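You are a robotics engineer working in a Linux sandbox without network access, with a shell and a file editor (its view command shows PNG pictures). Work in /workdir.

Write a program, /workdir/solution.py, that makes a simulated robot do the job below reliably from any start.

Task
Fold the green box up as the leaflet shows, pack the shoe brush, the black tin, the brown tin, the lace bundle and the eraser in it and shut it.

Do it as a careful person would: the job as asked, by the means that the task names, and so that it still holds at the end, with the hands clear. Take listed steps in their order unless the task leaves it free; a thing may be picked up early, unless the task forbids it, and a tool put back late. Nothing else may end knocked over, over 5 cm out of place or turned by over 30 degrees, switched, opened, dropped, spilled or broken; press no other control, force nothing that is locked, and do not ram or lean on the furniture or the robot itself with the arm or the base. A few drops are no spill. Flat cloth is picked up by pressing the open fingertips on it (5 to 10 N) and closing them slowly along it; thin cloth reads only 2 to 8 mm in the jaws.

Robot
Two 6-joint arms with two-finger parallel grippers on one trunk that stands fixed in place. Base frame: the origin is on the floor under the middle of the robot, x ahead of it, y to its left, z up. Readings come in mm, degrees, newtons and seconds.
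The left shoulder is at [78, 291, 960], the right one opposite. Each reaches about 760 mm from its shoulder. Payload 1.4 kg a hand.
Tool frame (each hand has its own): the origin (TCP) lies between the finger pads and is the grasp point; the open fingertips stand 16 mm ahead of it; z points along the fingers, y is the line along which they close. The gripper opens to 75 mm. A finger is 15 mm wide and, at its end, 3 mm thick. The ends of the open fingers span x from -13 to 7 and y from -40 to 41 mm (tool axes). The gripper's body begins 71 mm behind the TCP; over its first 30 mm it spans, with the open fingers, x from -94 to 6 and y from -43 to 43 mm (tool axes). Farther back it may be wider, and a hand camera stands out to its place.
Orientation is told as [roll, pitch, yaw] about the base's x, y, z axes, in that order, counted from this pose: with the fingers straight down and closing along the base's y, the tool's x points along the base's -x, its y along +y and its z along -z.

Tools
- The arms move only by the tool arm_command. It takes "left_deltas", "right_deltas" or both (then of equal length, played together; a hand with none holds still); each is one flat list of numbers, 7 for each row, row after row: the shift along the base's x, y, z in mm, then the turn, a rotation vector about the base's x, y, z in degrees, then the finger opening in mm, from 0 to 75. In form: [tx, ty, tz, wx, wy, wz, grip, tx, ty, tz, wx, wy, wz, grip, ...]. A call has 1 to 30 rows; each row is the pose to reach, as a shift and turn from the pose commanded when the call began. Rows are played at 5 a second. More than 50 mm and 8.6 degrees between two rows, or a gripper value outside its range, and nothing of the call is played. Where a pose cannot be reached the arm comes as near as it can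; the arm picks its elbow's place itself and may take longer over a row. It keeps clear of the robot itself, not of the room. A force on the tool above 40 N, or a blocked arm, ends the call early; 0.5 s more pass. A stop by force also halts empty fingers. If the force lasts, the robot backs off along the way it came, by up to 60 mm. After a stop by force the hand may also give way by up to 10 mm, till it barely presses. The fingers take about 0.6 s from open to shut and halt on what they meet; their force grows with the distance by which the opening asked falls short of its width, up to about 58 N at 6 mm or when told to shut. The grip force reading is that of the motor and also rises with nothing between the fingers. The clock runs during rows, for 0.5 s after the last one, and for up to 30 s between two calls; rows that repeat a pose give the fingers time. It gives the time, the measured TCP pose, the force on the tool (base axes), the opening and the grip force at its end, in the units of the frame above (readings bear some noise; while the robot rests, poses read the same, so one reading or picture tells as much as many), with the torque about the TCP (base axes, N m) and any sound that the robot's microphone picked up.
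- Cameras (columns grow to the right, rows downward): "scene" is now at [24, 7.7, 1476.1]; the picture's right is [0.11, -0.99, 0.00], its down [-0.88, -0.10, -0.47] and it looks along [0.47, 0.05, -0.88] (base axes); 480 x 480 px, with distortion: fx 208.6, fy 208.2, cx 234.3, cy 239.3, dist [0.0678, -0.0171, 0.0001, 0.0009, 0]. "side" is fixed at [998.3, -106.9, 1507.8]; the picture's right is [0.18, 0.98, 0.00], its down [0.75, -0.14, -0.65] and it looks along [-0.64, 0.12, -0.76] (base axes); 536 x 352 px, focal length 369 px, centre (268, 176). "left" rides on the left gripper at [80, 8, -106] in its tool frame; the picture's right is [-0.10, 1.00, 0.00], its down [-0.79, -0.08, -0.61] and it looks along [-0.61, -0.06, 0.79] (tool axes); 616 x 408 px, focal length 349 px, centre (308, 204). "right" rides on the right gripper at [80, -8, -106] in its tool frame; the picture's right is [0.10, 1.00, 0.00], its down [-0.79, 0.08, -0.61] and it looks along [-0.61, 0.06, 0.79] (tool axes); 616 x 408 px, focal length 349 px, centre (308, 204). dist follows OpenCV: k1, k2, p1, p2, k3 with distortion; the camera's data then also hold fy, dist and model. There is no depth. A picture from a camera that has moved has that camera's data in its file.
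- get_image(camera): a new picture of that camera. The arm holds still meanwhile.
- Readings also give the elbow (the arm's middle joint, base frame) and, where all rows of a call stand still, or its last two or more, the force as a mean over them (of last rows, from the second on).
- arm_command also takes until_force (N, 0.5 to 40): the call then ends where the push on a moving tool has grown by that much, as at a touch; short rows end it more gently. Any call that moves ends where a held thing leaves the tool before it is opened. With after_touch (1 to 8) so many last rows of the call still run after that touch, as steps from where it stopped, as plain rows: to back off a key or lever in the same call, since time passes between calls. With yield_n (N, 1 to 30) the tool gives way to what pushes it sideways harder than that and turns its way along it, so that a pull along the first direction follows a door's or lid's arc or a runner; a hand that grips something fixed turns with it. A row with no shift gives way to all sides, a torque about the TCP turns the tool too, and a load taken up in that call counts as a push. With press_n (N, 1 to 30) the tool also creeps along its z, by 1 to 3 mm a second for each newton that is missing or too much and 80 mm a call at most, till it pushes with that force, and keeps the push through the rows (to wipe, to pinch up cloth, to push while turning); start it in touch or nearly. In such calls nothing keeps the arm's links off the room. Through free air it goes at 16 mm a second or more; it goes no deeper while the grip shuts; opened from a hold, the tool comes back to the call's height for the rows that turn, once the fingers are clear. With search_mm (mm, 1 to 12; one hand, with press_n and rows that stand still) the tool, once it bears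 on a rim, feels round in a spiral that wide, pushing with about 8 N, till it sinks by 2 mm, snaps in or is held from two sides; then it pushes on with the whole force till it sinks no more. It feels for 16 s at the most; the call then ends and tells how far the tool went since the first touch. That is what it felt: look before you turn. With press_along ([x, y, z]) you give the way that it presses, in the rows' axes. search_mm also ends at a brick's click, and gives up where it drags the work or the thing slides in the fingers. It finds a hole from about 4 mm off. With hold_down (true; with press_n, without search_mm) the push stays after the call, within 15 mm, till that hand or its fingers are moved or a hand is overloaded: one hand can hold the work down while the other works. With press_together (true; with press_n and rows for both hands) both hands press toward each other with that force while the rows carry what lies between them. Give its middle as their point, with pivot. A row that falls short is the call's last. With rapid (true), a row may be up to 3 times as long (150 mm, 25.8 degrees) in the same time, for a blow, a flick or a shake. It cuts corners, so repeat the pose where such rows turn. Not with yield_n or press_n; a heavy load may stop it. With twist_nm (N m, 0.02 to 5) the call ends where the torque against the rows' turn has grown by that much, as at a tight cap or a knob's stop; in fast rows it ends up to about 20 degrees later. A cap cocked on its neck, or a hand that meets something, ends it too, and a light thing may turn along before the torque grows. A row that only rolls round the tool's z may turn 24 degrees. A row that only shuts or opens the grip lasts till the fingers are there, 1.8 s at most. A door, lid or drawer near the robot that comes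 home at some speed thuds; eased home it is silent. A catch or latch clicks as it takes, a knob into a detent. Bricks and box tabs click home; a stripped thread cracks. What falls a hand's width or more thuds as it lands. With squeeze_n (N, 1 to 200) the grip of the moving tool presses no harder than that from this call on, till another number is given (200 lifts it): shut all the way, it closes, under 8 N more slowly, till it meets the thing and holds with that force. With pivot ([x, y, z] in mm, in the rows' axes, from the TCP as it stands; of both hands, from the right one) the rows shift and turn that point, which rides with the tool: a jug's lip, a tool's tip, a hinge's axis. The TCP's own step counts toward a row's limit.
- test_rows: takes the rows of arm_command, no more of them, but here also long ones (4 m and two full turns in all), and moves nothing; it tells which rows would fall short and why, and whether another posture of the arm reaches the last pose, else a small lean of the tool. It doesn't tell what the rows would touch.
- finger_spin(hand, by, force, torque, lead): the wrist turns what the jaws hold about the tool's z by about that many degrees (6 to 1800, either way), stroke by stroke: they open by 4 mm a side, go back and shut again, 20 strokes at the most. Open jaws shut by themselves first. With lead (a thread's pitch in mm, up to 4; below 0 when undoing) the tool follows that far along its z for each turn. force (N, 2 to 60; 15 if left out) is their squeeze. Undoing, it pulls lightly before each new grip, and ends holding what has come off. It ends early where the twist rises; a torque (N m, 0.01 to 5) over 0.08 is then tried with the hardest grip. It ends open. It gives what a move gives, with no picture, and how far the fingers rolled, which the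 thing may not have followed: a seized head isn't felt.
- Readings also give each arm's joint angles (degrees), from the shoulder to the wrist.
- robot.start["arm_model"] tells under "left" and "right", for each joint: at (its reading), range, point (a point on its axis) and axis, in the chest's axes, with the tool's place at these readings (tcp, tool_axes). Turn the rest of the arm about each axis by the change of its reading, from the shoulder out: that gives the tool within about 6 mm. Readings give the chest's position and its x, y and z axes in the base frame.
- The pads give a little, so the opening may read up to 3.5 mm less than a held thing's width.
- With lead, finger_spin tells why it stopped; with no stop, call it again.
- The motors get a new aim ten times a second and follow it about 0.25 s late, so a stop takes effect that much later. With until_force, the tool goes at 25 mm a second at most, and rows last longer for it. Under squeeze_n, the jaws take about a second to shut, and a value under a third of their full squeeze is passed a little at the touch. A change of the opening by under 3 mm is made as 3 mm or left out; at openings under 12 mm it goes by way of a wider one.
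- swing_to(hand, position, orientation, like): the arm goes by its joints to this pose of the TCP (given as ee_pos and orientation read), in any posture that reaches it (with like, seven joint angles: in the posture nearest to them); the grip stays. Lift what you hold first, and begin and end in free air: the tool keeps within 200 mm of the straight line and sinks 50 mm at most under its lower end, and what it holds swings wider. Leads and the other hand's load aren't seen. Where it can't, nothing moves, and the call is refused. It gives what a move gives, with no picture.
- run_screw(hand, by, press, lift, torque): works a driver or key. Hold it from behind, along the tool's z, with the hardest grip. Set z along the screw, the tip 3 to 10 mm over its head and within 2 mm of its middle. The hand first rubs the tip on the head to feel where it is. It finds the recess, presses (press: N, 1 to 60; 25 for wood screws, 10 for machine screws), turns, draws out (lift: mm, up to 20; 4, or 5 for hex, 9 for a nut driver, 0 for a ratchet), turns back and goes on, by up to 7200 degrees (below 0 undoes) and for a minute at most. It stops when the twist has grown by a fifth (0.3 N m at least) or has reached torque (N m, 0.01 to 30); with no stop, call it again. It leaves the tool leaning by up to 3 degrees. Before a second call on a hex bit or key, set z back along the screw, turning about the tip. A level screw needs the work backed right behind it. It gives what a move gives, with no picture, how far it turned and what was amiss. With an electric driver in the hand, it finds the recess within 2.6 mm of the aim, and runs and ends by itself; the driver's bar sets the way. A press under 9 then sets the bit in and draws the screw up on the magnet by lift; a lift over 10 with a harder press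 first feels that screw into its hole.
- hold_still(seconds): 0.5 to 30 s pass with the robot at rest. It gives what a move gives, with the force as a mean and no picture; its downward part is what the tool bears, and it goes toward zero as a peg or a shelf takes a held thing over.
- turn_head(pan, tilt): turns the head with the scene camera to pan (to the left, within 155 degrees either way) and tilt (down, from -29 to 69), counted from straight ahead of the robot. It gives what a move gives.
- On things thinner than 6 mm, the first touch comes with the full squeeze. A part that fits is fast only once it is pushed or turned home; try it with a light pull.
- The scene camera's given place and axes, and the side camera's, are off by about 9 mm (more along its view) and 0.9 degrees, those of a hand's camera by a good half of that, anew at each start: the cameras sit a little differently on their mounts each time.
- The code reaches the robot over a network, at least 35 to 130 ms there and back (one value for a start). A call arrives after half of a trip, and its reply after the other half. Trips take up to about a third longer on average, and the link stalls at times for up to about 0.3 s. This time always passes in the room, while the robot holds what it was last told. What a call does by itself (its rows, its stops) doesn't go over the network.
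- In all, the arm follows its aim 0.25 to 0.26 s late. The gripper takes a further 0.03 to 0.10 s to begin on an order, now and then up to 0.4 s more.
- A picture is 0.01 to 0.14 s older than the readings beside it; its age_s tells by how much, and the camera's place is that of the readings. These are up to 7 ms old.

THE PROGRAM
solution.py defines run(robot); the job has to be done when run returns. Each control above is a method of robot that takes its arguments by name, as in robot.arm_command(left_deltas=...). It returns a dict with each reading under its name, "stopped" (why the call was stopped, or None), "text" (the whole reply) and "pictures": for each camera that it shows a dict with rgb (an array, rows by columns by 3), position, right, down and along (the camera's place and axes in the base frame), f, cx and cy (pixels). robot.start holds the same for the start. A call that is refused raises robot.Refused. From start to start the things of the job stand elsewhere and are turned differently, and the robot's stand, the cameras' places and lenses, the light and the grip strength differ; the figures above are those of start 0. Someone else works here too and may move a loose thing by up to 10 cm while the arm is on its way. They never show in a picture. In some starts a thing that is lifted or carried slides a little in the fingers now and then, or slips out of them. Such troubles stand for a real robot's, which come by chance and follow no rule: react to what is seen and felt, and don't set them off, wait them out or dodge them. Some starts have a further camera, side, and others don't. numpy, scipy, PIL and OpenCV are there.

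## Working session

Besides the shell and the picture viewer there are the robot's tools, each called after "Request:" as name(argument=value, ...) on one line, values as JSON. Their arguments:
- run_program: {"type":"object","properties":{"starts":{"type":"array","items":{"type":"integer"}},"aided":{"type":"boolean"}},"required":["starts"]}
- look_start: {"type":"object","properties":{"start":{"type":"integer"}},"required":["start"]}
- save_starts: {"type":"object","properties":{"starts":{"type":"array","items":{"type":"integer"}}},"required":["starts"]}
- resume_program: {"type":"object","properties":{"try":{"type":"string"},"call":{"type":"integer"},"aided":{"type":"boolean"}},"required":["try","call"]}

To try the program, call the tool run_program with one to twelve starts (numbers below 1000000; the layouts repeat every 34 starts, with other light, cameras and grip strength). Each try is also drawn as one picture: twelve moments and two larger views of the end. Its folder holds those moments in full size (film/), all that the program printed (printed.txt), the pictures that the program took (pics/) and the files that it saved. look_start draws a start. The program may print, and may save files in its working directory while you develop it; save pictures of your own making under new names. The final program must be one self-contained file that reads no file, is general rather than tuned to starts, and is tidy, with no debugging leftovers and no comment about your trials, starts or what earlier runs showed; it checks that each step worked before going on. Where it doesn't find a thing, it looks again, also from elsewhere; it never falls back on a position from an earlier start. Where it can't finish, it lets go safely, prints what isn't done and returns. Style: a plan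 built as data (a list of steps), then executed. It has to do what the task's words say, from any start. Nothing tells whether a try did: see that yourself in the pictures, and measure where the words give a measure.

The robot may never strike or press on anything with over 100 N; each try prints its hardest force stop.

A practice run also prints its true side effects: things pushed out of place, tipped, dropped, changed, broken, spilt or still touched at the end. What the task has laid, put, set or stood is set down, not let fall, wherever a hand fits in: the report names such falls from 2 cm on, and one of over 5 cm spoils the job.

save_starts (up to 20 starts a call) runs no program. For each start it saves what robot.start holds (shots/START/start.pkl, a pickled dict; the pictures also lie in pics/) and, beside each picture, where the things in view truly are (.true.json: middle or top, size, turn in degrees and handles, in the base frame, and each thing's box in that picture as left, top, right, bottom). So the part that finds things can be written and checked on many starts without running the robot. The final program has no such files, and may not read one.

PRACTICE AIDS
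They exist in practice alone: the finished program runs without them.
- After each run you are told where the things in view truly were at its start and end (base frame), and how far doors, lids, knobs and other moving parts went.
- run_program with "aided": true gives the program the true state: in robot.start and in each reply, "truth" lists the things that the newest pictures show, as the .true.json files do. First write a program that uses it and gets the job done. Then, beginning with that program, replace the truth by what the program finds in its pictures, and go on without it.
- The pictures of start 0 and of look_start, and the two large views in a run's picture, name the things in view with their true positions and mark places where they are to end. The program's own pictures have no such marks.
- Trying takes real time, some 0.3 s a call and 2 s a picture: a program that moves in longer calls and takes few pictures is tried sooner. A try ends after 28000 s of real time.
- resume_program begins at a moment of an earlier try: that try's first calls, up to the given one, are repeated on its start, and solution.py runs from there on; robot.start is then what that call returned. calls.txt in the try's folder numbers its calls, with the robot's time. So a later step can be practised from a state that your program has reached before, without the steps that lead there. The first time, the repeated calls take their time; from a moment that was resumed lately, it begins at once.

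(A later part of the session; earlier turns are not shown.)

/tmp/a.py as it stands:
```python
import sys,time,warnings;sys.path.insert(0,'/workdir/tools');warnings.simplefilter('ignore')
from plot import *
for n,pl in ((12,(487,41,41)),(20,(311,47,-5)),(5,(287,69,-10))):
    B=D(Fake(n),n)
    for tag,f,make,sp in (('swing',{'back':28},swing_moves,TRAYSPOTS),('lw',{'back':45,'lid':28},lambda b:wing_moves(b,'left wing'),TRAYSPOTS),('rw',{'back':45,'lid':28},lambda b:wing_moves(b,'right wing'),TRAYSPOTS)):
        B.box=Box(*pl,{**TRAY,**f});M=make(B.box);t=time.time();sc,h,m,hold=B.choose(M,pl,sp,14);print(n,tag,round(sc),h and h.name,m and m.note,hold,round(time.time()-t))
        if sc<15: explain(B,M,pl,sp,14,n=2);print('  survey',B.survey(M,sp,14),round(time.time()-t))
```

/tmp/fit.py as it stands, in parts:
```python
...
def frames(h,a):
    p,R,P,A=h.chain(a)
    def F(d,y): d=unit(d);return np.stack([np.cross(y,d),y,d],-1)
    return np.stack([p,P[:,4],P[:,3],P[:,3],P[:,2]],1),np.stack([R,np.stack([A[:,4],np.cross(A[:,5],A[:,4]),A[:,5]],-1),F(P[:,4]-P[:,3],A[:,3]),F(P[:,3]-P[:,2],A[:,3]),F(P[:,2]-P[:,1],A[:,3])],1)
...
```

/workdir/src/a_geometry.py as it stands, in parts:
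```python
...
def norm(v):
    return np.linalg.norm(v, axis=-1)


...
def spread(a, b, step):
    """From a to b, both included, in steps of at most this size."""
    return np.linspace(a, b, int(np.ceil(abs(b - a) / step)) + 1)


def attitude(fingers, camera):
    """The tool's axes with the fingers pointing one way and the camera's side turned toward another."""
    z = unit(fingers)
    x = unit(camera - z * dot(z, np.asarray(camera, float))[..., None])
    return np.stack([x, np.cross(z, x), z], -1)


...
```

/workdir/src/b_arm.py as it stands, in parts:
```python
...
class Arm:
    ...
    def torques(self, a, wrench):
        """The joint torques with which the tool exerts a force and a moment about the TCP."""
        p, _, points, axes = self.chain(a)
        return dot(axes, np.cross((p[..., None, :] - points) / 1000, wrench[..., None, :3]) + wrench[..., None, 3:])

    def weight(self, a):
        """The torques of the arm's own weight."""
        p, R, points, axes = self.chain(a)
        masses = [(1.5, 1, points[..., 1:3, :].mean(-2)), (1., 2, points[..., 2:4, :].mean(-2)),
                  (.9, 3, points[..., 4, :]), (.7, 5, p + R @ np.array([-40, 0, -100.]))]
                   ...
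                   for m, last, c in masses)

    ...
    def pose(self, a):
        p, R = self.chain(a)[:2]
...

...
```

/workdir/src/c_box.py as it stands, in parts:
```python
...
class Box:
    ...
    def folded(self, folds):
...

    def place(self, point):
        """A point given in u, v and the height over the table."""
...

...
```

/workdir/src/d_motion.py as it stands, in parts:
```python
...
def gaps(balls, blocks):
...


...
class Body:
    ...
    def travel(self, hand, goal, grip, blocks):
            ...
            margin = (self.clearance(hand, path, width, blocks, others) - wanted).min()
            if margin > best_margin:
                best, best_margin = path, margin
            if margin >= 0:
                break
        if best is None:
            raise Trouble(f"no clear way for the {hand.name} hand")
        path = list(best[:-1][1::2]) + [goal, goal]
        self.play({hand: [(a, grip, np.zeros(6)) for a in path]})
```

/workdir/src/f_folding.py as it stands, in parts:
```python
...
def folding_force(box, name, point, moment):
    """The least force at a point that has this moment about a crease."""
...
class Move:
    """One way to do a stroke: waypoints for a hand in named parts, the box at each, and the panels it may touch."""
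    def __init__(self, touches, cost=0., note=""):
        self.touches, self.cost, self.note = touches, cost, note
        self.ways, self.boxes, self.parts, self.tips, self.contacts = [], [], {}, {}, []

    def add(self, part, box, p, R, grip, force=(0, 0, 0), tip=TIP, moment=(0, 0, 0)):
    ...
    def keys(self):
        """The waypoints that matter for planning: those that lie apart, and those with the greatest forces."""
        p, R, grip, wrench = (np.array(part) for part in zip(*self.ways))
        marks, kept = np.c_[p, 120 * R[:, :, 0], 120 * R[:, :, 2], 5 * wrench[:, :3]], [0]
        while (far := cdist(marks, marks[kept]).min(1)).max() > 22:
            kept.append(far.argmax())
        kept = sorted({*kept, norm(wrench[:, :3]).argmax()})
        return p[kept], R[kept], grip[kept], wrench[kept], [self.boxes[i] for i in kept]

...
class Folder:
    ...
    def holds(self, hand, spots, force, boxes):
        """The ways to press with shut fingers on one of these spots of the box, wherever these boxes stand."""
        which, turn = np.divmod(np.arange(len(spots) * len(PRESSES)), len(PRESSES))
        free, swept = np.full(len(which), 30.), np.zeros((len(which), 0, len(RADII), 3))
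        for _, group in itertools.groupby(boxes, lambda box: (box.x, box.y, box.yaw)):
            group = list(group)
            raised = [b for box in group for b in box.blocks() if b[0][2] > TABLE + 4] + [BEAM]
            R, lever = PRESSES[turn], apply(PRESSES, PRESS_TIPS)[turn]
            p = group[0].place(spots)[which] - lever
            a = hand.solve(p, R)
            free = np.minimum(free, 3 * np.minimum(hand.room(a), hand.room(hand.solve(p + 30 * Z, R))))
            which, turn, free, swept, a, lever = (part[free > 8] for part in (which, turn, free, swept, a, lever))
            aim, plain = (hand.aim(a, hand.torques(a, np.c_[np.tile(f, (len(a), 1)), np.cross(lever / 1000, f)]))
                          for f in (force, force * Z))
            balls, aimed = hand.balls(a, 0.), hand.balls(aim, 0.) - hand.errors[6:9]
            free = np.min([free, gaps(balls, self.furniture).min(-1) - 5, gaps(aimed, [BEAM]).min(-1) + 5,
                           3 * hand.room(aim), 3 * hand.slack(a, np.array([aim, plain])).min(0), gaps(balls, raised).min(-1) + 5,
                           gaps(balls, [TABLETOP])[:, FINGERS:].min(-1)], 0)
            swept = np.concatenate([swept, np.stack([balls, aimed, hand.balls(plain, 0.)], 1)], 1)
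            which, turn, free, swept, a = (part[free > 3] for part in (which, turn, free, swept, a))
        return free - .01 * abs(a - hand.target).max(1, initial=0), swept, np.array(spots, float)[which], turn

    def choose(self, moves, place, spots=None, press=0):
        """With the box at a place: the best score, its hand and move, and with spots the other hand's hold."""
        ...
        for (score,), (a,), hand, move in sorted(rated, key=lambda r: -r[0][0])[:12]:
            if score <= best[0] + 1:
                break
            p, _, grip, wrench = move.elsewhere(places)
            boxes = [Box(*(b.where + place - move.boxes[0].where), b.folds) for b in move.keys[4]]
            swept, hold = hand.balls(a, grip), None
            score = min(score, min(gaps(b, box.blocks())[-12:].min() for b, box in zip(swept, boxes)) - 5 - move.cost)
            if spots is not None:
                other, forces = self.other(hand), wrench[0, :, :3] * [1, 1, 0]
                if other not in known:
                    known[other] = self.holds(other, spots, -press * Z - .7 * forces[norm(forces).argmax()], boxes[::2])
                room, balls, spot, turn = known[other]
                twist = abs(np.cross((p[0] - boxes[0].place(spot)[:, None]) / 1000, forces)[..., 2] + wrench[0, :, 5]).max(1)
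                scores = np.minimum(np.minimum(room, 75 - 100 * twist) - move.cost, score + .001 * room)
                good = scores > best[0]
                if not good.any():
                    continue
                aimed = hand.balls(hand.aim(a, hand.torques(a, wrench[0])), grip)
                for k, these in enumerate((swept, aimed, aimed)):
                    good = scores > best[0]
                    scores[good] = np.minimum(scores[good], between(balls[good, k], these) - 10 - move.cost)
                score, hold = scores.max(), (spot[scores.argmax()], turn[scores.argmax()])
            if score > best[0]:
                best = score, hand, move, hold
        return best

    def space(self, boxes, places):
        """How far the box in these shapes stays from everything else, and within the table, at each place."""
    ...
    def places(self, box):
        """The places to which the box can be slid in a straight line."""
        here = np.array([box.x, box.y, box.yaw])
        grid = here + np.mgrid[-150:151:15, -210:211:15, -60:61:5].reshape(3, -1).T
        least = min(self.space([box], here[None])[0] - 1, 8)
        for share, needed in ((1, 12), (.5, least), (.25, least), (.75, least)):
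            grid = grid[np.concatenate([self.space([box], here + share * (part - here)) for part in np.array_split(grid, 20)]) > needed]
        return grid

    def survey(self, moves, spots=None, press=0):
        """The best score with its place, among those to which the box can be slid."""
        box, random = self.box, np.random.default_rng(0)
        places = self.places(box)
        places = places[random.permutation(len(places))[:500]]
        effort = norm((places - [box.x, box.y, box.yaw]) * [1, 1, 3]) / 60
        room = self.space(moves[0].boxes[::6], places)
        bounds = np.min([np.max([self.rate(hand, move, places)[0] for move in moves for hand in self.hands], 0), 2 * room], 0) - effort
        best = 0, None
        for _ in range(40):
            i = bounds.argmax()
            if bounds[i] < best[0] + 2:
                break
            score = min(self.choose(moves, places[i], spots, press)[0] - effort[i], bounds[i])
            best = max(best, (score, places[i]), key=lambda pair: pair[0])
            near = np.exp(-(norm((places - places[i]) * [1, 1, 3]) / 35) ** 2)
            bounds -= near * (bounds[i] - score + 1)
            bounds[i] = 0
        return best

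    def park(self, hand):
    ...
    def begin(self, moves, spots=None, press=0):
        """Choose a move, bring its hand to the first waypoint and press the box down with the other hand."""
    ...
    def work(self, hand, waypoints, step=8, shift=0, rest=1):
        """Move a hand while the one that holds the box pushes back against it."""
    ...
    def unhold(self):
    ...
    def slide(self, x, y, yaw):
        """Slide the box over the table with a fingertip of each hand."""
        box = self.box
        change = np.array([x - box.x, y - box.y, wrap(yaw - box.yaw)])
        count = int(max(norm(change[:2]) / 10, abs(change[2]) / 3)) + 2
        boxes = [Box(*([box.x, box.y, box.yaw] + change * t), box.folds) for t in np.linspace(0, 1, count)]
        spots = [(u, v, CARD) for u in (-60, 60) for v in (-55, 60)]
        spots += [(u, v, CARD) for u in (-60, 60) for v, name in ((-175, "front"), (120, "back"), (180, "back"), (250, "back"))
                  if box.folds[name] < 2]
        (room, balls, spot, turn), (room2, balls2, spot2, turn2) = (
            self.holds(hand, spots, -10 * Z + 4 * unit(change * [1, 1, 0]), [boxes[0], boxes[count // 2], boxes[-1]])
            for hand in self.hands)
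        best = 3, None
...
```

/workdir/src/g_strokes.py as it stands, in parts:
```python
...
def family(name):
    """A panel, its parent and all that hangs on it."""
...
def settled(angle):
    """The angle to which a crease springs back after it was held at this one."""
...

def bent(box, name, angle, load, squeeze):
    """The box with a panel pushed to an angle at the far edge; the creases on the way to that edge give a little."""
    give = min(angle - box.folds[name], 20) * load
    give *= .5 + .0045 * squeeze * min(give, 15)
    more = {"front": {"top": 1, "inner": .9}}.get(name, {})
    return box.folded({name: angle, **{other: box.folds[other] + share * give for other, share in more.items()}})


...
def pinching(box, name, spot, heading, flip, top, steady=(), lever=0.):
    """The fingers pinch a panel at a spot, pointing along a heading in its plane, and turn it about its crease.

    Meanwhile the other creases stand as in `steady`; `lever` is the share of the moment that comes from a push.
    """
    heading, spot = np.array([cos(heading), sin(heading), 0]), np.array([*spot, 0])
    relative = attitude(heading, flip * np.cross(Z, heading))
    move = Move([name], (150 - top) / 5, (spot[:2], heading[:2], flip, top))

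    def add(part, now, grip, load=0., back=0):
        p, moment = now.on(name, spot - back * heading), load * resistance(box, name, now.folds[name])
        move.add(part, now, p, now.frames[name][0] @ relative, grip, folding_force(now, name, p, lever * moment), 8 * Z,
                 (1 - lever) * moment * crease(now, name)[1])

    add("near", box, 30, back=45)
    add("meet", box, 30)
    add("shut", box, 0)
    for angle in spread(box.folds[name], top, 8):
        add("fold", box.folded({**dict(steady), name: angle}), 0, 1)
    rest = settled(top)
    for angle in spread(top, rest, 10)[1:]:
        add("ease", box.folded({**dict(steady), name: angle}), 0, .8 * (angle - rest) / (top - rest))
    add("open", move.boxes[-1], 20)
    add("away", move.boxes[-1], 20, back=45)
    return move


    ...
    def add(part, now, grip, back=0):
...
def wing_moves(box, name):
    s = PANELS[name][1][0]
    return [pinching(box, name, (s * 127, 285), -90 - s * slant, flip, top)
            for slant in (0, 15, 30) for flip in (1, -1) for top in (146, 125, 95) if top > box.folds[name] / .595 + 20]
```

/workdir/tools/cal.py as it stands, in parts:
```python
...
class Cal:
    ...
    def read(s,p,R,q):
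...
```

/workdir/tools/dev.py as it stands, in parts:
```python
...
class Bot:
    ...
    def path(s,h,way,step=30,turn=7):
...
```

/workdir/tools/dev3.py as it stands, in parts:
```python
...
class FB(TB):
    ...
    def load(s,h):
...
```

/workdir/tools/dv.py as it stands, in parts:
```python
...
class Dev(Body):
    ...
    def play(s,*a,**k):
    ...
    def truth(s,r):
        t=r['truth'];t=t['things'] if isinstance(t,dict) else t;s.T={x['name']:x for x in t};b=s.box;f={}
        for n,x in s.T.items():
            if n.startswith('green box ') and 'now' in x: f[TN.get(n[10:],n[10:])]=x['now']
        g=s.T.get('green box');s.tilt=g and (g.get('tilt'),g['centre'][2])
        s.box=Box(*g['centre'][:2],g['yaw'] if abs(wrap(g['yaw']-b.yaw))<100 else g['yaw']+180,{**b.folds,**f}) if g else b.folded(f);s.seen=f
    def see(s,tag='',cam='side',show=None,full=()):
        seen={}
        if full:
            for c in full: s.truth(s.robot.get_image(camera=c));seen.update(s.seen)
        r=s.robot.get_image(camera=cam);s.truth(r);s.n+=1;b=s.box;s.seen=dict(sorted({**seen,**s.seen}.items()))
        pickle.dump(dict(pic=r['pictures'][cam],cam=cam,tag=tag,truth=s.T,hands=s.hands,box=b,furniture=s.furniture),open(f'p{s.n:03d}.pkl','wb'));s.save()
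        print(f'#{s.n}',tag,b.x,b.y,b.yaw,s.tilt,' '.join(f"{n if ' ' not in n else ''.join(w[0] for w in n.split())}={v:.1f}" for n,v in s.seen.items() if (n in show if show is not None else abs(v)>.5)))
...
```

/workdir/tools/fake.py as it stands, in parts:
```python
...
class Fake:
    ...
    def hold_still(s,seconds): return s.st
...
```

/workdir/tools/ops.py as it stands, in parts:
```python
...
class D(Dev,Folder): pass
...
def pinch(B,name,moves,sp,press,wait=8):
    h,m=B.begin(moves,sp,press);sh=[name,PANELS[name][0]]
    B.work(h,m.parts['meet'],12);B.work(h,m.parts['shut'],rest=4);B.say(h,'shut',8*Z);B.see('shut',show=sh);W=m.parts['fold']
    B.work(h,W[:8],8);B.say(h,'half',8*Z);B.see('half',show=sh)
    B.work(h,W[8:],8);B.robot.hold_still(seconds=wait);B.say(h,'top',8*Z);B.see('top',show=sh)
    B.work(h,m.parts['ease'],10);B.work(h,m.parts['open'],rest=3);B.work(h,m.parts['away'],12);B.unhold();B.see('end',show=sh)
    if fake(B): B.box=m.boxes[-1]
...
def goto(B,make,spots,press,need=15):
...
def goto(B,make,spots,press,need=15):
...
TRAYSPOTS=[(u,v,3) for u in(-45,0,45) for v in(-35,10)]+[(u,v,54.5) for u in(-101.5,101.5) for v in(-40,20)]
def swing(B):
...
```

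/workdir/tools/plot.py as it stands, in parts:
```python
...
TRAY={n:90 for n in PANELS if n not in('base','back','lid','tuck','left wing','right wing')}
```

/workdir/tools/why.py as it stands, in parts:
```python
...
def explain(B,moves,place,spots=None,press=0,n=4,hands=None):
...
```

```bash
cd /workdir; python3 - <<'EOF'
def sub(f,a,b,n=1):
    s=open(f).read();assert a in s,(f,a);open(f,'w').write(s.replace(a,b) if n==0 else s.replace(a,b,n))
f='src/f_folding.py'
sub(f,"gaps(balls, raised).min(-1) + 5,\n                           gaps(balls, [TABLETOP])","gaps(balls, raised)[:, 4:].min(-1) + 8,\n                           gaps(balls, [TABLETOP])")
sub(f,'''        here = np.array([box.x, box.y, box.yaw])
        grid = here + np.mgrid[-150:151:15, -210:211:15, -60:61:5].reshape(3, -1).T
        least = min(self.space([box], here[None])[0] - 1, 8)
        for share, needed in ((1, 12), (.5, least), (.25, least), (.75, least)):
            grid = grid[np.concatenate([self.space([box], here + share * (part - here)) for part in np.array_split(grid, 20)]) > needed]
        return grid
''','''        here, random, found = box.where, np.random.default_rng(0), [box.where[None]]
        least = min(self.space([box], here[None])[0] - 1, 6)
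        while len(found) < 40 and sum(map(len, found)) < 500:
            places = here + random.uniform(-1, 1, (1000, 3)) * [180, 220, 80]
            for share, needed in ((1, 8), (.5, least), (.25, least), (.75, least)):
                places = places[self.space([box], here + share * (places - here)) > needed]
            found.append(places)
        return np.concatenate(found)[:500]
''')
sub(f,'''        box, random = self.box, np.random.default_rng(0)
        places = self.places(box)
        places = places[random.permutation(len(places))[:500]]
''','''        box = self.box
        places = self.places(box)
''')
sub('src/g_strokes.py',"for top in (146, 125, 95) if top > box.folds[name] / .595 + 20]\n","for top in (135, 125) if top > box.folds[name] / .595 + 20]\n")
EOF
cat >> tools/ops.py <<'EOF'
def wing(B,name):
    goto(B,lambda b:wing_moves(b,name),TRAYSPOTS,14,10);pinch(B,name,wing_moves(B.box,name),TRAYSPOTS,14)
EOF
cd /tmp; time python3 /tmp/a.py 2>&1 | cut -c1-200
```

```text
12 swing 18 left ('tuck', array([-60., 362.]), -1, 0, -20, 40) (array([-101.5,  -40. ,   54.5]), np.int64(317)) 1
12 lw 23 left (array([-127.,  285.]), array([ 0.3, -1. ]), 1, 125) (array([-101.5,  -40. ,   54.5]), np.int64(333)) 0
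12 rw 5 left (array([127., 285.]), array([ 0., -1.]), -1, 125) (array([-45.,  10.,   3.]), np.int64(30)) 0
l (array([127., 285.]), array([ 0., -1.]), -1, 125) 5 fit=10 J4 holds 756 [-45.  10.] room 29 twist 48 apart [65, 83, 82]
l (array([127., 285.]), array([ 0., -1.]), -1, 135) -3 fit=0 J4 holds 756 [-45.  10.] room 29 twist 48 apart [66, 83, 82]
  survey (np.float64(23.254950591922544), array([451.1,  31.9,  54.8])) 2
20 swing 13 left ('tuck', array([-60., 362.]), -1, 20, -20, 60) (array([101.5, -40. ,  54.5]), np.int64(342)) 1
l ('tuck', array([-60., 362.]), -1, 20, -20, 60) 35  J4 holds 11 [101.5 -40. ] room 15 twist 53 apart [53, 52, 53]
l ('tuck', array([  0., 362.]), -1, 20, 0, 60) 34  J4 holds 11 [101.5 -40. ] room 15 twist 61 apart [-22, -26, -25]
  survey (np.float64(15.313643685182402), array([303.1,  36.5, -23.4])) 10
20 lw 0 None None None 0
l (array([-127.,  285.]), array([ 0., -1.]), -1, 125) -26 room=-19 raim=-21 beam=27 fit=0 J6 
l (array([-127.,  285.]), array([ 0.5, -0.9]), 1, 135) -40 room=-37 raim=-37 beam=4 baim=15 J6 
  survey (np.float64(20.459086636377855), array([463.8, 115.6,  44.2])) 1
20 rw 3 left (array([127., 285.]), array([ 0., -1.]), -1, 125) (array([  0., -35.,   3.]), np.int64(225)) 0
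l (array([127., 285.]), array([ 0., -1.]), -1, 125) 3 room=9 raim=8 fit=10 J4 holds 1116 [-45. -35.] room 29 twist 48 apart [44, 58, 58]
l (array([127., 285.]), array([ 0., -1.]), -1, 135) -23 room=-18 raim=-20 fit=0 J6 
  survey (np.float64(20.806784059862082), array([421.7,  44.2,  51.5])) 2
5 swing 18 left ('tuck', array([-60., 362.]), -1, 20, 0, 60) (array([101.5, -40. ,  54.5]), np.int64(342)) 1
5 lw 0 None None None 0
l (array([-127.,  285.]), array([ 0., -1.]), -1, 125) -5 room=27 raim=25 beam=21 fit=0 J6 holds 953 [-45. -35.] room 30 twist 48 apart [77, 90, 90]
l (array([-127.,  285.]), array([ 0., -1.]), -1, 135) -9 room=-4 raim=-6 beam=21 fit=0 J6 holds 952 [-45. -35.] room 30 twist 48 apart [76, 89, 89]
  survey (np.float64(8.25869532053925), array([379.1, 111.1,  23.3])) 3
5 rw 0 None None None 0
l (array([127., 285.]), array([ 0., -1.]), -1, 125) -14 room=-7 raim=-9 fit=10 J6 
l (array([127., 285.]), array([ 0., -1.]), -1, 135) -46 room=-41 raim=-43 fit=0 J6 
  survey (np.float64(3.9324974123052914), array([312.4,  74.2,  -1.1])) 2
real	0m26.337s
user	0m21.700s
sys	0m4.519s
```

```bash
cd /workdir; cat > solution.py <<'EOF'
import sys;sys.path.insert(0,'/workdir/tools')
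from ops import *
def run(robot):
    B=D(robot,12);B.box=B.box.folded({'back':29,'lid':-1.5})
    swing(B)
EOF
python3 -c "import ast;ast.parse(open('/workdir/solution.py').read())"
```

```text
(no output)
```

Request:
resume_program(try="059_start12", call=326, aided=true)

```text
start 12: the program ran to its end; ended at 716 s after 17 calls; force stops 0; side effects: none; picture: runs/060_start12/film.png
truly, at the start (base frame, mm): green box middle [339.0, 81.0, 741.0], turned 39.0 degrees; shoe brush middle [586.0, -159.0, 760.0], turned -49.0 degrees; green box inside top [338.0, 82.0, 743.0], turned 39.0 degrees; black tin middle [628.0, -63.0, 759.0], turned -49.0 degrees; brown tin middle [687.0, -131.0, 759.0], turned -49.0 degrees; lace bundle middle [484.0, -194.0, 758.0], turned -49.0 degrees; eraser middle [548.0, -268.0, 759.0], turned -49.0 degrees; green box left side middle [239.0, 0.0, 741.0], turned to 0.0 degrees (shut 90.0, open 0.0); green box back wall middle [264.0, 173.0, 741.0], turned to -0.0 degrees (shut 90.0, open 0.0); green box left back ear middle [165.0, 92.0, 741.0], turned to 0.0 degrees (shut 90.0, open 0.0); green box left front ear middle [313.0, -91.0, 741.0], turned to -0.0 degrees (shut 90.0, open 0.0); green box front wall middle [413.0, -11.0, 741.0], turned to -0.0 degrees (shut 90.0, open 0.0); green box right side middle [438.0, 161.0, 741.0], turned to 0.0 degrees (shut 90.0, open 0.0); green box right back ear middle [364.0, 253.0, 741.0], turned to 0.0 degrees (shut 90.0, open 0.0); green box lid middle [193.0, 261.0, 741.0], turned to 0.0 degrees (shut 90.0, open 0.0); green box wall top middle [432.0, -34.0, 741.0], turned to -0.0 degrees (shut 90.0, open 0.0)
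truly, at the end (base frame, mm): green box middle [488.0, 42.0, 741.0], turned 41.0 degrees; shoe brush middle [586.0, -159.0, 760.0], turned -49.0 degrees; green box inside top [487.0, 43.0, 743.0], turned 41.0 degrees; black tin middle [628.0, -63.0, 759.0], turned -49.0 degrees; brown tin middle [687.0, -131.0, 759.0], turned -49.0 degrees; lace bundle middle [484.0, -194.0, 758.0], turned -49.0 degrees; eraser middle [548.0, -268.0, 759.0], turned -49.0 degrees; green box lid flap middle [343.0, 209.0, 950.0], turned to 0.4 degrees (shut 90.0, open 0.0); green box left side middle [412.0, -24.0, 768.0], turned to 90.8 degrees (shut 90.0, open 0.0); green box wall top middle [546.0, -25.0, 795.0], turned to 83.2 degrees (shut 90.0, open 0.0); green box inner wall middle [544.0, -22.0, 769.0], turned to 95.9 degrees (shut 90.0, open 0.0); green box front wall middle [548.0, -28.0, 768.0], turned to 89.5 degrees (shut 90.0, open 0.0); green box left back ear middle [375.0, 62.0, 768.0], turned to 87.5 degrees (shut 90.0, open 0.0); green box left lid wing middle [286.0, 95.0, 857.0], turned to 0.2 degrees (shut 90.0, open 0.0); green box lid middle [376.0, 171.0, 854.0], turned to 19.5 degrees (shut 90.0, open 0.0); goods board middle [582.0, -162.0, 744.0], turned -49.0 degrees
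truly, parts that move: green box left side turns from 90 (shut) to 0 (open) degrees: 0 at the start, 0 to 90.8 on the way, 90.8 at the end; green box back wall turns from 90 (shut) to 0 (open) degrees: -0 at the start, -0.7 to 90.5 on the way, 90.5 at the end; green box left back ear turns from 90 (shut) to 0 (open) degrees: 0 at the start, -1.1 to 146.9 on the way, 87.5 at the end; green box left front ear turns from 90 (shut) to 0 (open) degrees: -0 at the start, -0 to 90 on the way, 89.6 at the end; green box front wall turns from 90 (shut) to 0 (open) degrees: -0 at the start, -0 to 90.4 on the way, 89.5 at the end; green box right side turns from 90 (shut) to 0 (open) degrees: 0 at the start, 0 to 90 on the way, 89.9 at the end; green box right back ear turns from 90 (shut) to 0 (open) degrees: 0 at the start, 0 to 86 on the way, 85.9 at the end; green box lid turns from 90 (shut) to 0 (open) degrees: 0 at the start, -1.3 to 40.8 on the way, 19.5 at the end
resumed 1.4
   plan 21.0 left ('tuck', array([-60., 362.]), -1, 0, -20, 40) (array([-101.5,  -40. ,   54.5]), np.int64(317))
 l at [-54.7 175.5 243.9] err [ 5.3 -1.3 -8. ] rot [ 1.  -2.2  0.5] push [-1.4  1.1  4.9] g 74.8 #1  487.0 41.0 41.0 (0, 741.0) lid=4.3 tuck=0.4
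 l at [-54.   22.6 267.8] err [ 6.  -1.2 -8.4] rot [ 0.8 -2.4  0.4] push [-1.5 -0.3  2.4] g 75.1 #2  487.0 41.0 41.0 (0, 742.0) back=90.5 lid=11.4 tuck=0.4
 l at [-54.  -65.7 225.7] err [ 6.  -1.6 -8.9] rot [ 0.6 -2.5  0.5] push [-1.4 -0.2  1.3] g 74.8 #3  487.0 41.0 41.0 (0, 742.0) back=90.5 lid=40.7 tuck=0.4
#4 end 488.0 42.0 41.0 (0, 741.0) lid=19.5 tuck=0.4
```

```bash
cd /workdir; cat > /tmp/a.py <<'EOF'
import sys,time,warnings;sys.path.insert(0,'/workdir/tools');warnings.simplefilter('ignore')
from plot import *
np.set_printoptions(precision=2)
R={'left':{},'right':{}}
for f in glob.glob('/workdir/states/n_*.pkl'):
    try: d=pickle.load(open(f,'rb'))
    except Exception as e: continue
    for h in d['hands']:
        if not h.wrench.any() and abs(h.heading).max()>.5 and h.pose(h.target)[0][2]>790 and abs(h.command-h.read).max()<4: R[h.name][tuple(h.read.round(2))]=(h.command-h.read,h.heading,h.weight(h.read),h.errors[0],h.read)
for n,r in R.items():
    D_,H,W,E,A=(np.array(x) for x in zip(*r.values()));print(n,len(D_),np.unique(E.round(2),return_counts=True))
    for j in range(6):
        M=np.c_[H[:,j],W[:,j],H[:,j]*abs(W[:,j]),np.ones(len(H))]
        o=[]
        for cols in([0],[0,1],[0,1,2],[0,1,3]):
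            x=least_squares(lambda x:M[:,cols]@x-D_[:,j],np.zeros(len(cols)),loss='soft_l1',f_scale=.1).x;o.append(f'{x} {np.median(abs(M[:,cols]@x-D_[:,j])):.2f}')
        print(j+1,f'W {W[:,j].min():.1f}..{W[:,j].max():.1f}',*o,sep=' | ')
EOF
python3 /tmp/a.py
```

```text
left 146 (array([0.29]), array([146]))
1 | W 0.0..0.0 | [0.16] 0.08 | [0.16 0.  ] 0.08 | [0.16 0.   0.  ] 0.08 | [ 0.16 -0.91 -0.  ] 0.08
2 | W 1.5..13.1 | [0.32] 0.21 | [ 0.34 -0.01] 0.17 | [ 0.3  -0.01  0.01] 0.18 | [ 0.32  0.01 -0.19] 0.14
3 | W 2.9..5.8 | [0.2] 0.19 | [0.2 0. ] 0.20 | [ 0.28  0.   -0.02] 0.19 | [ 0.2   0.04 -0.19] 0.18
4 | W -0.4..0.8 | [0.21] 0.13 | [0.22 0.12] 0.14 | [0.14 0.19 0.36] 0.12 | [0.22 0.02 0.05] 0.14
5 | W -0.0..0.2 | [0.14] 0.12 | [ 0.13 -0.73] 0.11 | [ 0.11 -0.67  0.36] 0.11 | [ 0.13 -0.39 -0.03] 0.11
6 | W -0.0..0.0 | [0.13] 0.12 | [ 0.11 14.18] 0.09 | [  0.14  16.11 -12.59] 0.09 | [ 0.13 19.06 -0.06] 0.11
right 128 (array([-0.37]), array([128]))
1 | W 0.0..0.0 | [0.11] 0.08 | [0.11 0.  ] 0.08 | [0.11 0.   0.  ] 0.08 | [0.12 0.   0.07] 0.07
2 | W 4.0..12.4 | [0.34] 0.12 | [ 0.34 -0.  ] 0.10 | [ 0.05 -0.    0.03] 0.09 | [ 0.34  0.01 -0.14] 0.10
3 | W 3.4..5.7 | [0.18] 0.19 | [ 0.2  -0.02] 0.19 | [ 0.75 -0.03 -0.12] 0.16 | [ 0.12 -0.2   0.83] 0.17
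4 | W -0.2..1.0 | [0.23] 0.17 | [0.23 0.08] 0.16 | [0.19 0.05 0.17] 0.16 | [ 0.23  0.08 -0.01] 0.17
5 | W -0.2..0.1 | [0.18] 0.13 | [ 0.17 -0.46] 0.14 | [ 0.18 -0.47 -0.1 ] 0.15 | [ 0.18 -0.86 -0.05] 0.11
6 | W -0.0..0.0 | [0.21] 0.11 | [ 0.21 -3.05] 0.11 | [ 0.19 -1.09  5.63] 0.12 | [0.23 5.48 0.06] 0.12
```

```bash
cd /workdir; python3 - <<'EOF'
def sub(f,a,b,n=1):
    s=open(f).read();assert a in s,(f,a);open(f,'w').write(s.replace(a,b) if n==0 else s.replace(a,b,n))
sub('src/d_motion.py','''        self.play({hand: [(a, grip, np.zeros(6)) for a in path]})
''','''        self.play({hand: [(a, grip, np.zeros(6)) for a in path]})
        if (abs(hand.command - hand.read) > hand.friction + .4).any():
            hand.command = hand.read + .6 * hand.friction * hand.heading
            self.play({hand: [(goal, grip, np.zeros(6))] * 2})
''')
sub('tools/dv.py','''else b.folded(f);s.seen=f
''','''else b.folded(f);s.seen=f
        if g and g.get('tilt',0)>5: s.box=Box(b.x,b.y,b.yaw,s.box.folds)
        elif 'back' not in f:
            for n,c,k in(('green box lid',(0,231,0),'lid'),('green box lid flap',(0,339.7,0),'tuck')):
                if n in s.T:
                    f['back']=least_squares(lambda a:s.box.folded({'back':a[0]}).on(k,c)-s.T[n]['centre'],[45.]).x[0];s.box=s.box.folded(f);break
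''')
EOF
cat > solution.py <<'EOF'
import sys;sys.path.insert(0,'/workdir/tools')
from ops import *
def run(robot):
    B=D(robot,12);B.box=B.box.folded({'back':43})
    for n in('left wing','right wing'):
        wing(B,n);B.see('end',full=('scene','left'),show=['back','lid',n])
EOF
sed -i "s/B.see('shut',show=sh);W=m.parts\['fold'\]/B.see('shut',show=sh,full=(h.name,));W=m.parts['fold']/; s/B.see('top',show=sh)/B.see('top',show=sh,full=(h.name,))/" tools/ops.py; tail -1 runs/060_start12/calls.txt;python3 -c "import ast;ast.parse(open('/workdir/solution.py').read())"
```

```text
343 715.6 s get_image
```

Request:
resume_program(try="060_start12", call=343, aided=true)

```text
start 12: the program ran to its end; ended at 842 s after 70 calls; force stops 0; side effects: none; picture: runs/061_start12/film.png
truly, at the start (base frame, mm): green box middle [339.0, 81.0, 741.0], turned 39.0 degrees; shoe brush middle [586.0, -159.0, 760.0], turned -49.0 degrees; green box inside top [338.0, 82.0, 743.0], turned 39.0 degrees; black tin middle [628.0, -63.0, 759.0], turned -49.0 degrees; brown tin middle [687.0, -131.0, 759.0], turned -49.0 degrees; lace bundle middle [484.0, -194.0, 758.0], turned -49.0 degrees; eraser middle [548.0, -268.0, 759.0], turned -49.0 degrees; green box left side middle [239.0, 0.0, 741.0], turned to 0.0 degrees (shut 90.0, open 0.0); green box back wall middle [264.0, 173.0, 741.0], turned to -0.0 degrees (shut 90.0, open 0.0); green box left back ear middle [165.0, 92.0, 741.0], turned to 0.0 degrees (shut 90.0, open 0.0); green box left front ear middle [313.0, -91.0, 741.0], turned to -0.0 degrees (shut 90.0, open 0.0); green box front wall middle [413.0, -11.0, 741.0], turned to -0.0 degrees (shut 90.0, open 0.0); green box right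 side middle [438.0, 161.0, 741.0], turned to 0.0 degrees (shut 90.0, open 0.0); green box right back ear middle [364.0, 253.0, 741.0], turned to 0.0 degrees (shut 90.0, open 0.0); green box lid middle [193.0, 261.0, 741.0], turned to 0.0 degrees (shut 90.0, open 0.0); green box wall top middle [432.0, -34.0, 741.0], turned to -0.0 degrees (shut 90.0, open 0.0)
truly, at the end (base frame, mm): green box middle [458.0, 83.0, 741.0], turned 83.0 degrees; shoe brush middle [586.0, -159.0, 760.0], turned -49.0 degrees; green box inside top [456.0, 83.0, 743.0], turned 83.0 degrees; black tin middle [628.0, -63.0, 759.0], turned -49.0 degrees; brown tin middle [687.0, -131.0, 759.0], turned -49.0 degrees; lace bundle middle [484.0, -194.0, 758.0], turned -49.0 degrees; eraser middle [548.0, -268.0, 759.0], turned -49.0 degrees; green box left side middle [446.0, -18.0, 768.0], turned to 90.6 degrees (shut 90.0, open 0.0); green box right lid wing middle [306.0, 202.0, 861.0], turned to 79.2 degrees (shut 90.0, open 0.0); green box lid flap middle [221.0, 110.0, 939.0], turned to 0.4 degrees (shut 90.0, open 0.0); green box wall top middle [546.0, 73.0, 795.0], turned to 83.1 degrees (shut 90.0, open 0.0); green box inner wall middle [542.0, 73.0, 769.0], turned to 96.1 degrees (shut 90.0, open 0.0); green box front wall middle [549.0, 72.0, 768.0], turned to 89.5 degrees (shut 90.0, open 0.0); green box left back ear middle [361.0, 22.0, 768.0], turned to 87.0 degrees (shut 90.0, open 0.0); green box lid middle [279.0, 104.0, 847.0], turned to 19.3 degrees (shut 90.0, open 0.0); goods board middle [582.0, -162.0, 744.0], turned -49.0 degrees
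truly, parts that move: green box left side turns from 90 (shut) to 0 (open) degrees: 0 at the start, 0 to 90.8 on the way, 90.6 at the end; green box back wall turns from 90 (shut) to 0 (open) degrees: -0 at the start, -0 to 42.7 on the way, 39.3 at the end; green box left back ear turns from 90 (shut) to 0 (open) degrees: 0 at the start, 0 to 90 on the way, 87 at the end; green box left front ear turns from 90 (shut) to 0 (open) degrees: -0 at the start, -0 to 89.6 on the way, 89.6 at the end; green box front wall turns from 90 (shut) to 0 (open) degrees: -0 at the start, -0 to 89.5 on the way, 89.5 at the end; green box right side turns from 90 (shut) to 0 (open) degrees: 0 at the start, 0 to 89.9 on the way, 89.6 at the end; green box right back ear turns from 90 (shut) to 0 (open) degrees: 0 at the start, 0 to 86.5 on the way, 86.4 at the end; green box lid turns from 90 (shut) to 0 (open) degrees: 0 at the start, -1.3 to 40.8 on the way, 19.3 at the end
resumed 1.0
  survey 8 -> 23 [451.6  48.6 104.5]
   plan 30.0 right ('left', -40, 0, 1) None
shut r at [-101.9   40.4   35. ] err [-0.9  0.4 -3.5] rot [-0.3  0.2 -0.1] push [-0.3 -0.1  1.4] g 2.0 #1 shut 487.0 40.0 41.0 (0, 742.0) 
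 r at [-118.8  -10.7   37.1] err [-2.4 -2.9 -3.4] rot [-0.4  0.3  0.2] push [0.1 0.5 1.2] g 2.0 #2 back 466.0 42.0 76.0 (1, 743.0) 
 r at [-106.9    1.2   37.5] err [-2.  -1.3 -3. ] rot [-0.2  0.6  0.3] push [0.4 0.3 0.9] g 2.0 #3 back 452.0 45.0 105.0 (1, 743.0) 
#4 end 451.0 45.0 104.0 (0, 741.0) 
   plan 26.4 right (array([-127.,  285.]), array([ 0.5, -0.9]), 1, 135) (array([101.5, -40. ,  54.5]), np.int64(18))
shut r at [-126.6  201.2  156.3] err [ 0.4  0.1 -2.1] rot [ 0.1 -0.1 -0.4] push [-2.5  2.1  2.4] g 2.0 #5 shut 451.0 45.0 104.0 (0, 741.0) lw=-0.6 lid=19.3
half r at [-114.3  178.9  171.3] err [-0.4 -0.8  0.7] rot [-0.1  0.2  0.1] push [-0.1  0.1 -0.8] g 2.0 #6 half 452.0 45.0 105.0 (1, 742.0) lw=54.3 lid=19.2
top r at [-72.2 182.8 171.7] err [ 0.1 -2.3  2.9] rot [-0.4  0.2  0. ] push [-0.6  0.1 -1.3] g 2.0 #7 top 452.0 45.0 105.0 (1, 743.0) lw=133.6 lid=20.6
#8 end 452.0 45.0 105.0 (0, 741.0) lw=78.9 lid=19.2
#9 end 452.0 45.0 105.0 (0, 741.0) back=39.3 lw=78.9 lid=19.2
  survey 5 -> 25 [457.3  86.3  84. ]
   plan 30.0 left ('right', -40, -30, -1) None
shut l at [ 99.7 -34.2  36.4] err [-2.  -2.2  0.1] rot [-0.2  0.2 -0.2] push [0.3 0.5 0.8] g 2.0 #10 shut 453.0 41.0 104.0 (0, 742.0) 
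 l at [125.8 -80.2  36.5] err [-1.6 -0.2 -1.8] rot [-0.2  0.1  0.1] push [0.6 0.9 1.6] g 2.0 #11 back 457.0 82.0 84.0 (0, 742.0) 
#12 end 457.0 82.0 84.0 (0, 741.0) 
   plan 26.2 left (array([127., 285.]), array([-0.5, -0.9]), -1, 135) (array([-101.5,  -40. ,   54.5]), np.int64(18))
shut l at [126.8 204.3 151.9] err [-0.2 -1.5 -3.1] rot [-0.1  0.2  0.4] push [5.5 5.7 5.5] g 2.0 #13 shut 457.0 82.0 84.0 (0, 741.0) lid=19.8 rw=-0.6
half l at [114.7 182.9 167.3] err [ 0.8 -1.9 -0.5] rot [-0.2 -0.2 -0.1] push [0.6 0.4 0. ] g 2.0 #14 half 458.0 83.0 83.0 (1, 743.0) lid=19.5 rw=54.6
top l at [ 73.9 188.7 166. ] err [ 2.5 -1.3  0.1] rot [-0.4 -0.7 -0.2] push [-0.5  0.5  0.9] g 2.0 #15 top 458.0 83.0 83.0 (1, 743.0) lid=19.5 rw=134.4
#16 end 458.0 83.0 83.0 (0, 741.0) lid=19.3 rw=79.2
#17 end 458.0 83.0 83.0 (0, 741.0) back=37.9 lid=19.3 rw=79.2
```

```bash
cd /workdir; python3 - <<'EOF'
def sub(f,a,b,n=1):
    s=open(f).read();assert a in s,(f,a);open(f,'w').write(s.replace(a,b) if n==0 else s.replace(a,b,n))
f='src/g_strokes.py'
sub(f,'''    for angle in spread(box.folds[name], top, 8):
        add("fold", box.folded({**dict(steady), name: angle}), 0, 1)
    rest = settled(top)
    for angle in spread(top, rest, 10)[1:]:
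        add("ease", box.folded({**dict(steady), name: angle}), 0, .8 * (angle - rest) / (top - rest))
''','''    folded, rest = box.folded({**dict(steady), name: top}), box.folded({name: settled(top)})
    for now in morph(box, folded, 8):
        add("fold", now, 0, 1)
    for now in morph(folded, rest, 10)[1:]:
        add("ease", now, 0, .8 * (now.folds[name] - settled(top)) / (top - settled(top)))
''')
sub(f,'''def bent(''','''def morph(a, b, step):
    """The shapes on the way from one box to another."""
    most = max(abs(b.folds[name] - a.folds[name]) for name in PANELS)
    return [a.folded({name: a.folds[name] + (b.folds[name] - a.folds[name]) * t for name in PANELS})
            for t in spread(0, 1, step / most)]


def bent(''')
open(f,'a').write('''

def tuck_moves(box):
    return [pinching(box, "tuck", (u, 345), -90 + slant, flip, top, {"back": back})
            for u in (-40, 0, 40) for slant in (0, -20, 20) for flip in (1, -1)
            for top in (146, 130, 110) for back in (box.folds["back"], 22)]


def shutting(box, u, flip, slant, lean):
    """One finger pushes the lid over and down while the other one hooks the tuck in behind the front wall."""
    move = Move(family("back"), abs(slant) / 10, (u, flip, slant, lean))
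    backward = box.R[:, 1]

    def push(part, back, lid, tuck=None, force=None, shift=0, tilt=None):
        now = box.folded(dict(back=back, lid=lid, tuck=tuck or box.folds["tuck"]))
        tilt = np.interp(back + lid, [60, 150], [lean, 24]) if tilt is None else tilt
        R = box.R @ rot(tilt * X) @ attitude(-Z * cos(slant) + X * sin(slant), flip * X)
        side, grip = np.sign(dot(R[:, 1], backward)), 75
        p, depth = now.on("lid", (u, 317.5, -CARD / 2)), 42
        if back + lid > 90 + tilt:
            p, depth = now.on("lid", (u, 317.5 - 42, -CARD / 2)), 0
        if tuck:
            normal = now.frames["tuck"][0][:, 2]
            grip = min(dot(p - now.on("tuck", (u, 340, -CARD / 2)), normal) / dot(side * R[:, 1], normal), 75)
        force = folding_force(now, "lid", p, .27) if force is None else force
        move.add(part, now, p + shift, R, grip, force, np.array([0, side * grip / 2, 16 - depth]))

    back, lid = box.folds["back"], box.folds["lid"]
    push("near", back, lid, None, 0 * Z, 14 * backward + 65 * Z)
    push("over", back, lid, None, 0 * Z, 14 * backward)
    for t in np.linspace(0, 1, 9):
        push("over", back + (90 - back) * t, lid + 18 * t)
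    for angle in spread(lid + 18, 58, 6)[1:]:
        push("over", 90, angle)
    move.held = len(move.ways)
    push("hook", 90, 64)
    for angle, tuck in ((68, 85), (71, 95), (74, 102)):
        push("hook", 90, angle, tuck)
    push("enter", 90, 77, 104, -4 * Z)
    push("enter", 90, 79, 104, -7 * Z)
    push("down", 90, 79, None, -5 * Z, tilt=14)
    for angle, tilt in ((82, 5), (86, -5), (90, -12)):
        push("down", 90, angle, None, -5 * Z, tilt=tilt)
    push("press", 90, 90, None, -14 * Z, tilt=-12)
    push("away", 90, 90, None, 0 * Z, tilt=-12)
    push("away", 90, 90, None, 0 * Z, 50 * Z, -12)
    return move
''')
EOF
cat >> tools/ops.py <<'EOF'
def shut_moves(b): return [shutting(b,u,f,sl,ln) for u in(-50,0,50) for f in(1,-1) for sl in(0,-15,15) for ln in(-30,-10)]
EOF
cat > /tmp/a.py <<'EOF'
import sys,time,warnings;sys.path.insert(0,'/workdir/tools');warnings.simplefilter('ignore')
from plot import *
W={'back':38,'lid':19,'left wing':79,'right wing':79}
for n,pl in ((12,(458,83,83)),(20,(421,44,51)),(5,(330,90,10))):
    B=D(Fake(n),n)
    for tag,f,make,sp in (('tuck',W,tuck_moves,TRAYSPOTS),('shut',{**W,'tuck':79},shut_moves,None)):
        B.box=Box(*pl,{**TRAY,**f});t=time.time();M=make(B.box);sc,h,m,hold=B.choose(M,pl,sp,14);print(n,tag,round(sc),h and h.name,m and m.note,hold,round(time.time()-t))
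        if sc<15: explain(B,M,pl,sp,14,n=2);s,p=B.survey(M,sp,14);print('  survey',s,p,p is not None and B.choose(M,p,sp,14)[2].note,round(time.time()-t))
EOF
cd /tmp; time python3 /tmp/a.py 2>&1 | cut -c1-200
```

```text
12 tuck 0 None None None 1
r (array([-40, 345]), array([ 0.3, -0.9]), -1, 110) 1 room=10 raim=9 J4 holds 1480 [101.5 -40. ] room 29 twist 75 apart [50, 41, 45]
r (array([  0, 345]), array([ 0.3, -0.9]), -1, 110) -19 room=-10 raim=-11 J4 
  survey 21.03947905761224 [404.1 142.3  12.5] (array([  0, 345]), array([ 0.3, -0.9]), -1, 130) 5
12 shut 0 None None None 1
l (-50, 1, 0, -30) -297 room=-297 raim=-297 fit=20 J2 
r (-50, 1, 0, -30) -297 room=-297 raim=-297 fit=20 J2 
  survey 18.584608759306363 [369.2 185.4  28.7] (-50, -1, 0, -30) 2
20 tuck 0 None None None 1
l (array([ 40, 345]), array([ 0.3, -0.9]), 1, 110) -50 room=-41 raim=-42 beam=29 J4 
l (array([  0, 345]), array([ 0.3, -0.9]), 1, 110) -56 room=-47 raim=-48 beam=10 baim=19 fit=0 J4 
  survey 20.098321580799112 [336.4 118.2   8. ] (array([ 40, 345]), array([ 0.3, -0.9]), -1, 130) 5
20 shut 4 right (-50, -1, 15, -10) None 1
r (-50, -1, 15, -10) 4 room=6 raim=6 fit=19 J4 
r (-50, 1, 15, -10) -184 room=-182 raim=-181 beam=6 baim=26 fit=19 J6 
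  survey 19.41347622887181 [336.4 118.2   8. ] (-50, -1, 0, -30) 3
5 tuck 21 left (array([ 40, 345]), array([ 0.3, -0.9]), -1, 110) (array([101.5, -40. ,  54.5]), np.int64(17)) 2
5 shut 18 left (0, -1, 15, -30) None 1
real	0m18.284s
user	0m16.737s
sys	0m1.590s
```

```bash
cd /workdir; python3 - <<'EOF'
def sub(f,a,b,n=1):
    s=open(f).read();assert a in s,(f,a);open(f,'w').write(s.replace(a,b) if n==0 else s.replace(a,b,n))
f='src/f_folding.py'
sub(f,'''        self.ways, self.boxes, self.parts, self.tips, self.contacts = [], [], {}, {}, []
''','''        self.ways, self.boxes, self.parts, self.tips = [], [], {}, {}
        self.held = 999   # the other hand holds the box for so many waypoints
''')
sub(f,'''        kept = sorted({*kept, norm(wrench[:, :3]).argmax()})
''','''        self.kept = kept = np.array(sorted({*kept, norm(wrench[:, :3]).argmax()}))
''')
sub(f,'''                other, forces = self.other(hand), wrench[0, :, :3] * [1, 1, 0]
''','''                held = sum(move.kept < move.held)
                p, wrench, grip, a, swept, boxes = p[0, :held], wrench[0, :held], grip[:held], a[:held], swept[:held], boxes[:held]
                other, forces = self.other(hand), wrench[:, :3] * [1, 1, 0]
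''')
sub(f,"(p[0] - boxes[0].place(spot)[:, None]) / 1000, forces)[..., 2] + wrench[0, :, 5])","(p - boxes[0].place(spot)[:, None]) / 1000, forces)[..., 2] + wrench[:, 5])")
sub(f,"hand.torques(a, wrench[0])), grip)","hand.torques(a, wrench)), grip)")
sub(f,"forces[norm(forces).argmax()], boxes[::2])","forces[norm(forces).argmax()], boxes[::-2])")
EOF
cat >> tools/ops.py <<'EOF'
def tuck(B):
    goto(B,tuck_moves,TRAYSPOTS,14,12);pinch(B,'tuck',tuck_moves(B.box),TRAYSPOTS,14)
SHUTSPOTS=[(u,v,54.5) for u in(-102.5,102.5) for v in(-60,-30,0)]
def shut(B):
    goto(B,shut_moves,SHUTSPOTS,12,12);h,m=B.begin(shut_moves(B.box),SHUTSPOTS,12);W=m.parts['over'];sh=['back','lid','tuck','left wing','right wing']
    def go(w,tag,step=8): B.work(h,w,step,rest=2);B.say(h,tag,0*Z);B.see(tag,show=sh,full=(h.name,))
    go(W[:10],'over',12);go(W[10:],'over',12)
    B.unhold();B.park(B.other(h))
    go(m.parts['hook'][:2],'hook');go(m.parts['hook'][2:],'hook');go(m.parts['enter'],'enter');go(m.parts['down'][:2],'down');go(m.parts['down'][2:],'down');go(m.parts['press'],'press')
    B.robot.hold_still(seconds=8);go(m.parts['away'],'away');B.robot.hold_still(seconds=10);B.see('end',show=sh,full=(h.name,'scene'))
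EOF
cat > solution.py <<'EOF'
import sys;sys.path.insert(0,'/workdir/tools')
from ops import *
def run(robot):
    B=D(robot,12)
    tuck(B);B.see('end',full=('scene','left'),show=['back','lid','tuck','left wing','right wing'])
    shut(B)
EOF
sed -i 's/(146, 130, 110) for back/(146, 130) for back/' src/g_strokes.py
cat > /tmp/a.py <<'EOF'
import sys,time,warnings;sys.path.insert(0,'/workdir/tools');warnings.simplefilter('ignore')
from plot import *
Dev.see=lambda *a,**k:0;Dev.say=lambda *a,**k:0
B=D(Fake(12),12);B.box=Box(458,83,83,{**TRAY,'back':38,'lid':19,'left wing':79,'right wing':79});tuck(B);shut(B)
EOF
cd /tmp; time python3 /tmp/a.py 2>&1 | cut -c1-200;tail -1 /workdir/runs/061_start12/calls.txt
```

```text
  survey 0 -> 21 [404.1 142.3  12.5]
   plan 27.7 left ('left', 40, 15, 1) None
   plan 24.8 left (array([  0, 345]), array([ 0.3, -0.9]), -1, 130) (array([-101.5,  -40. ,   54.5]), np.int64(189))
  survey 6 -> 11 [429.5 147.5  21.4]
   plan 30.0 right ('left', -40, -30, -1) None
   plan 11.6 left (0, -1, 15, -30) (array([-102.5,  -60. ,   54.5]), np.int64(323))
413 841.7 s get_image
real	0m14.985s
user	0m12.992s
sys	0m1.367s
```

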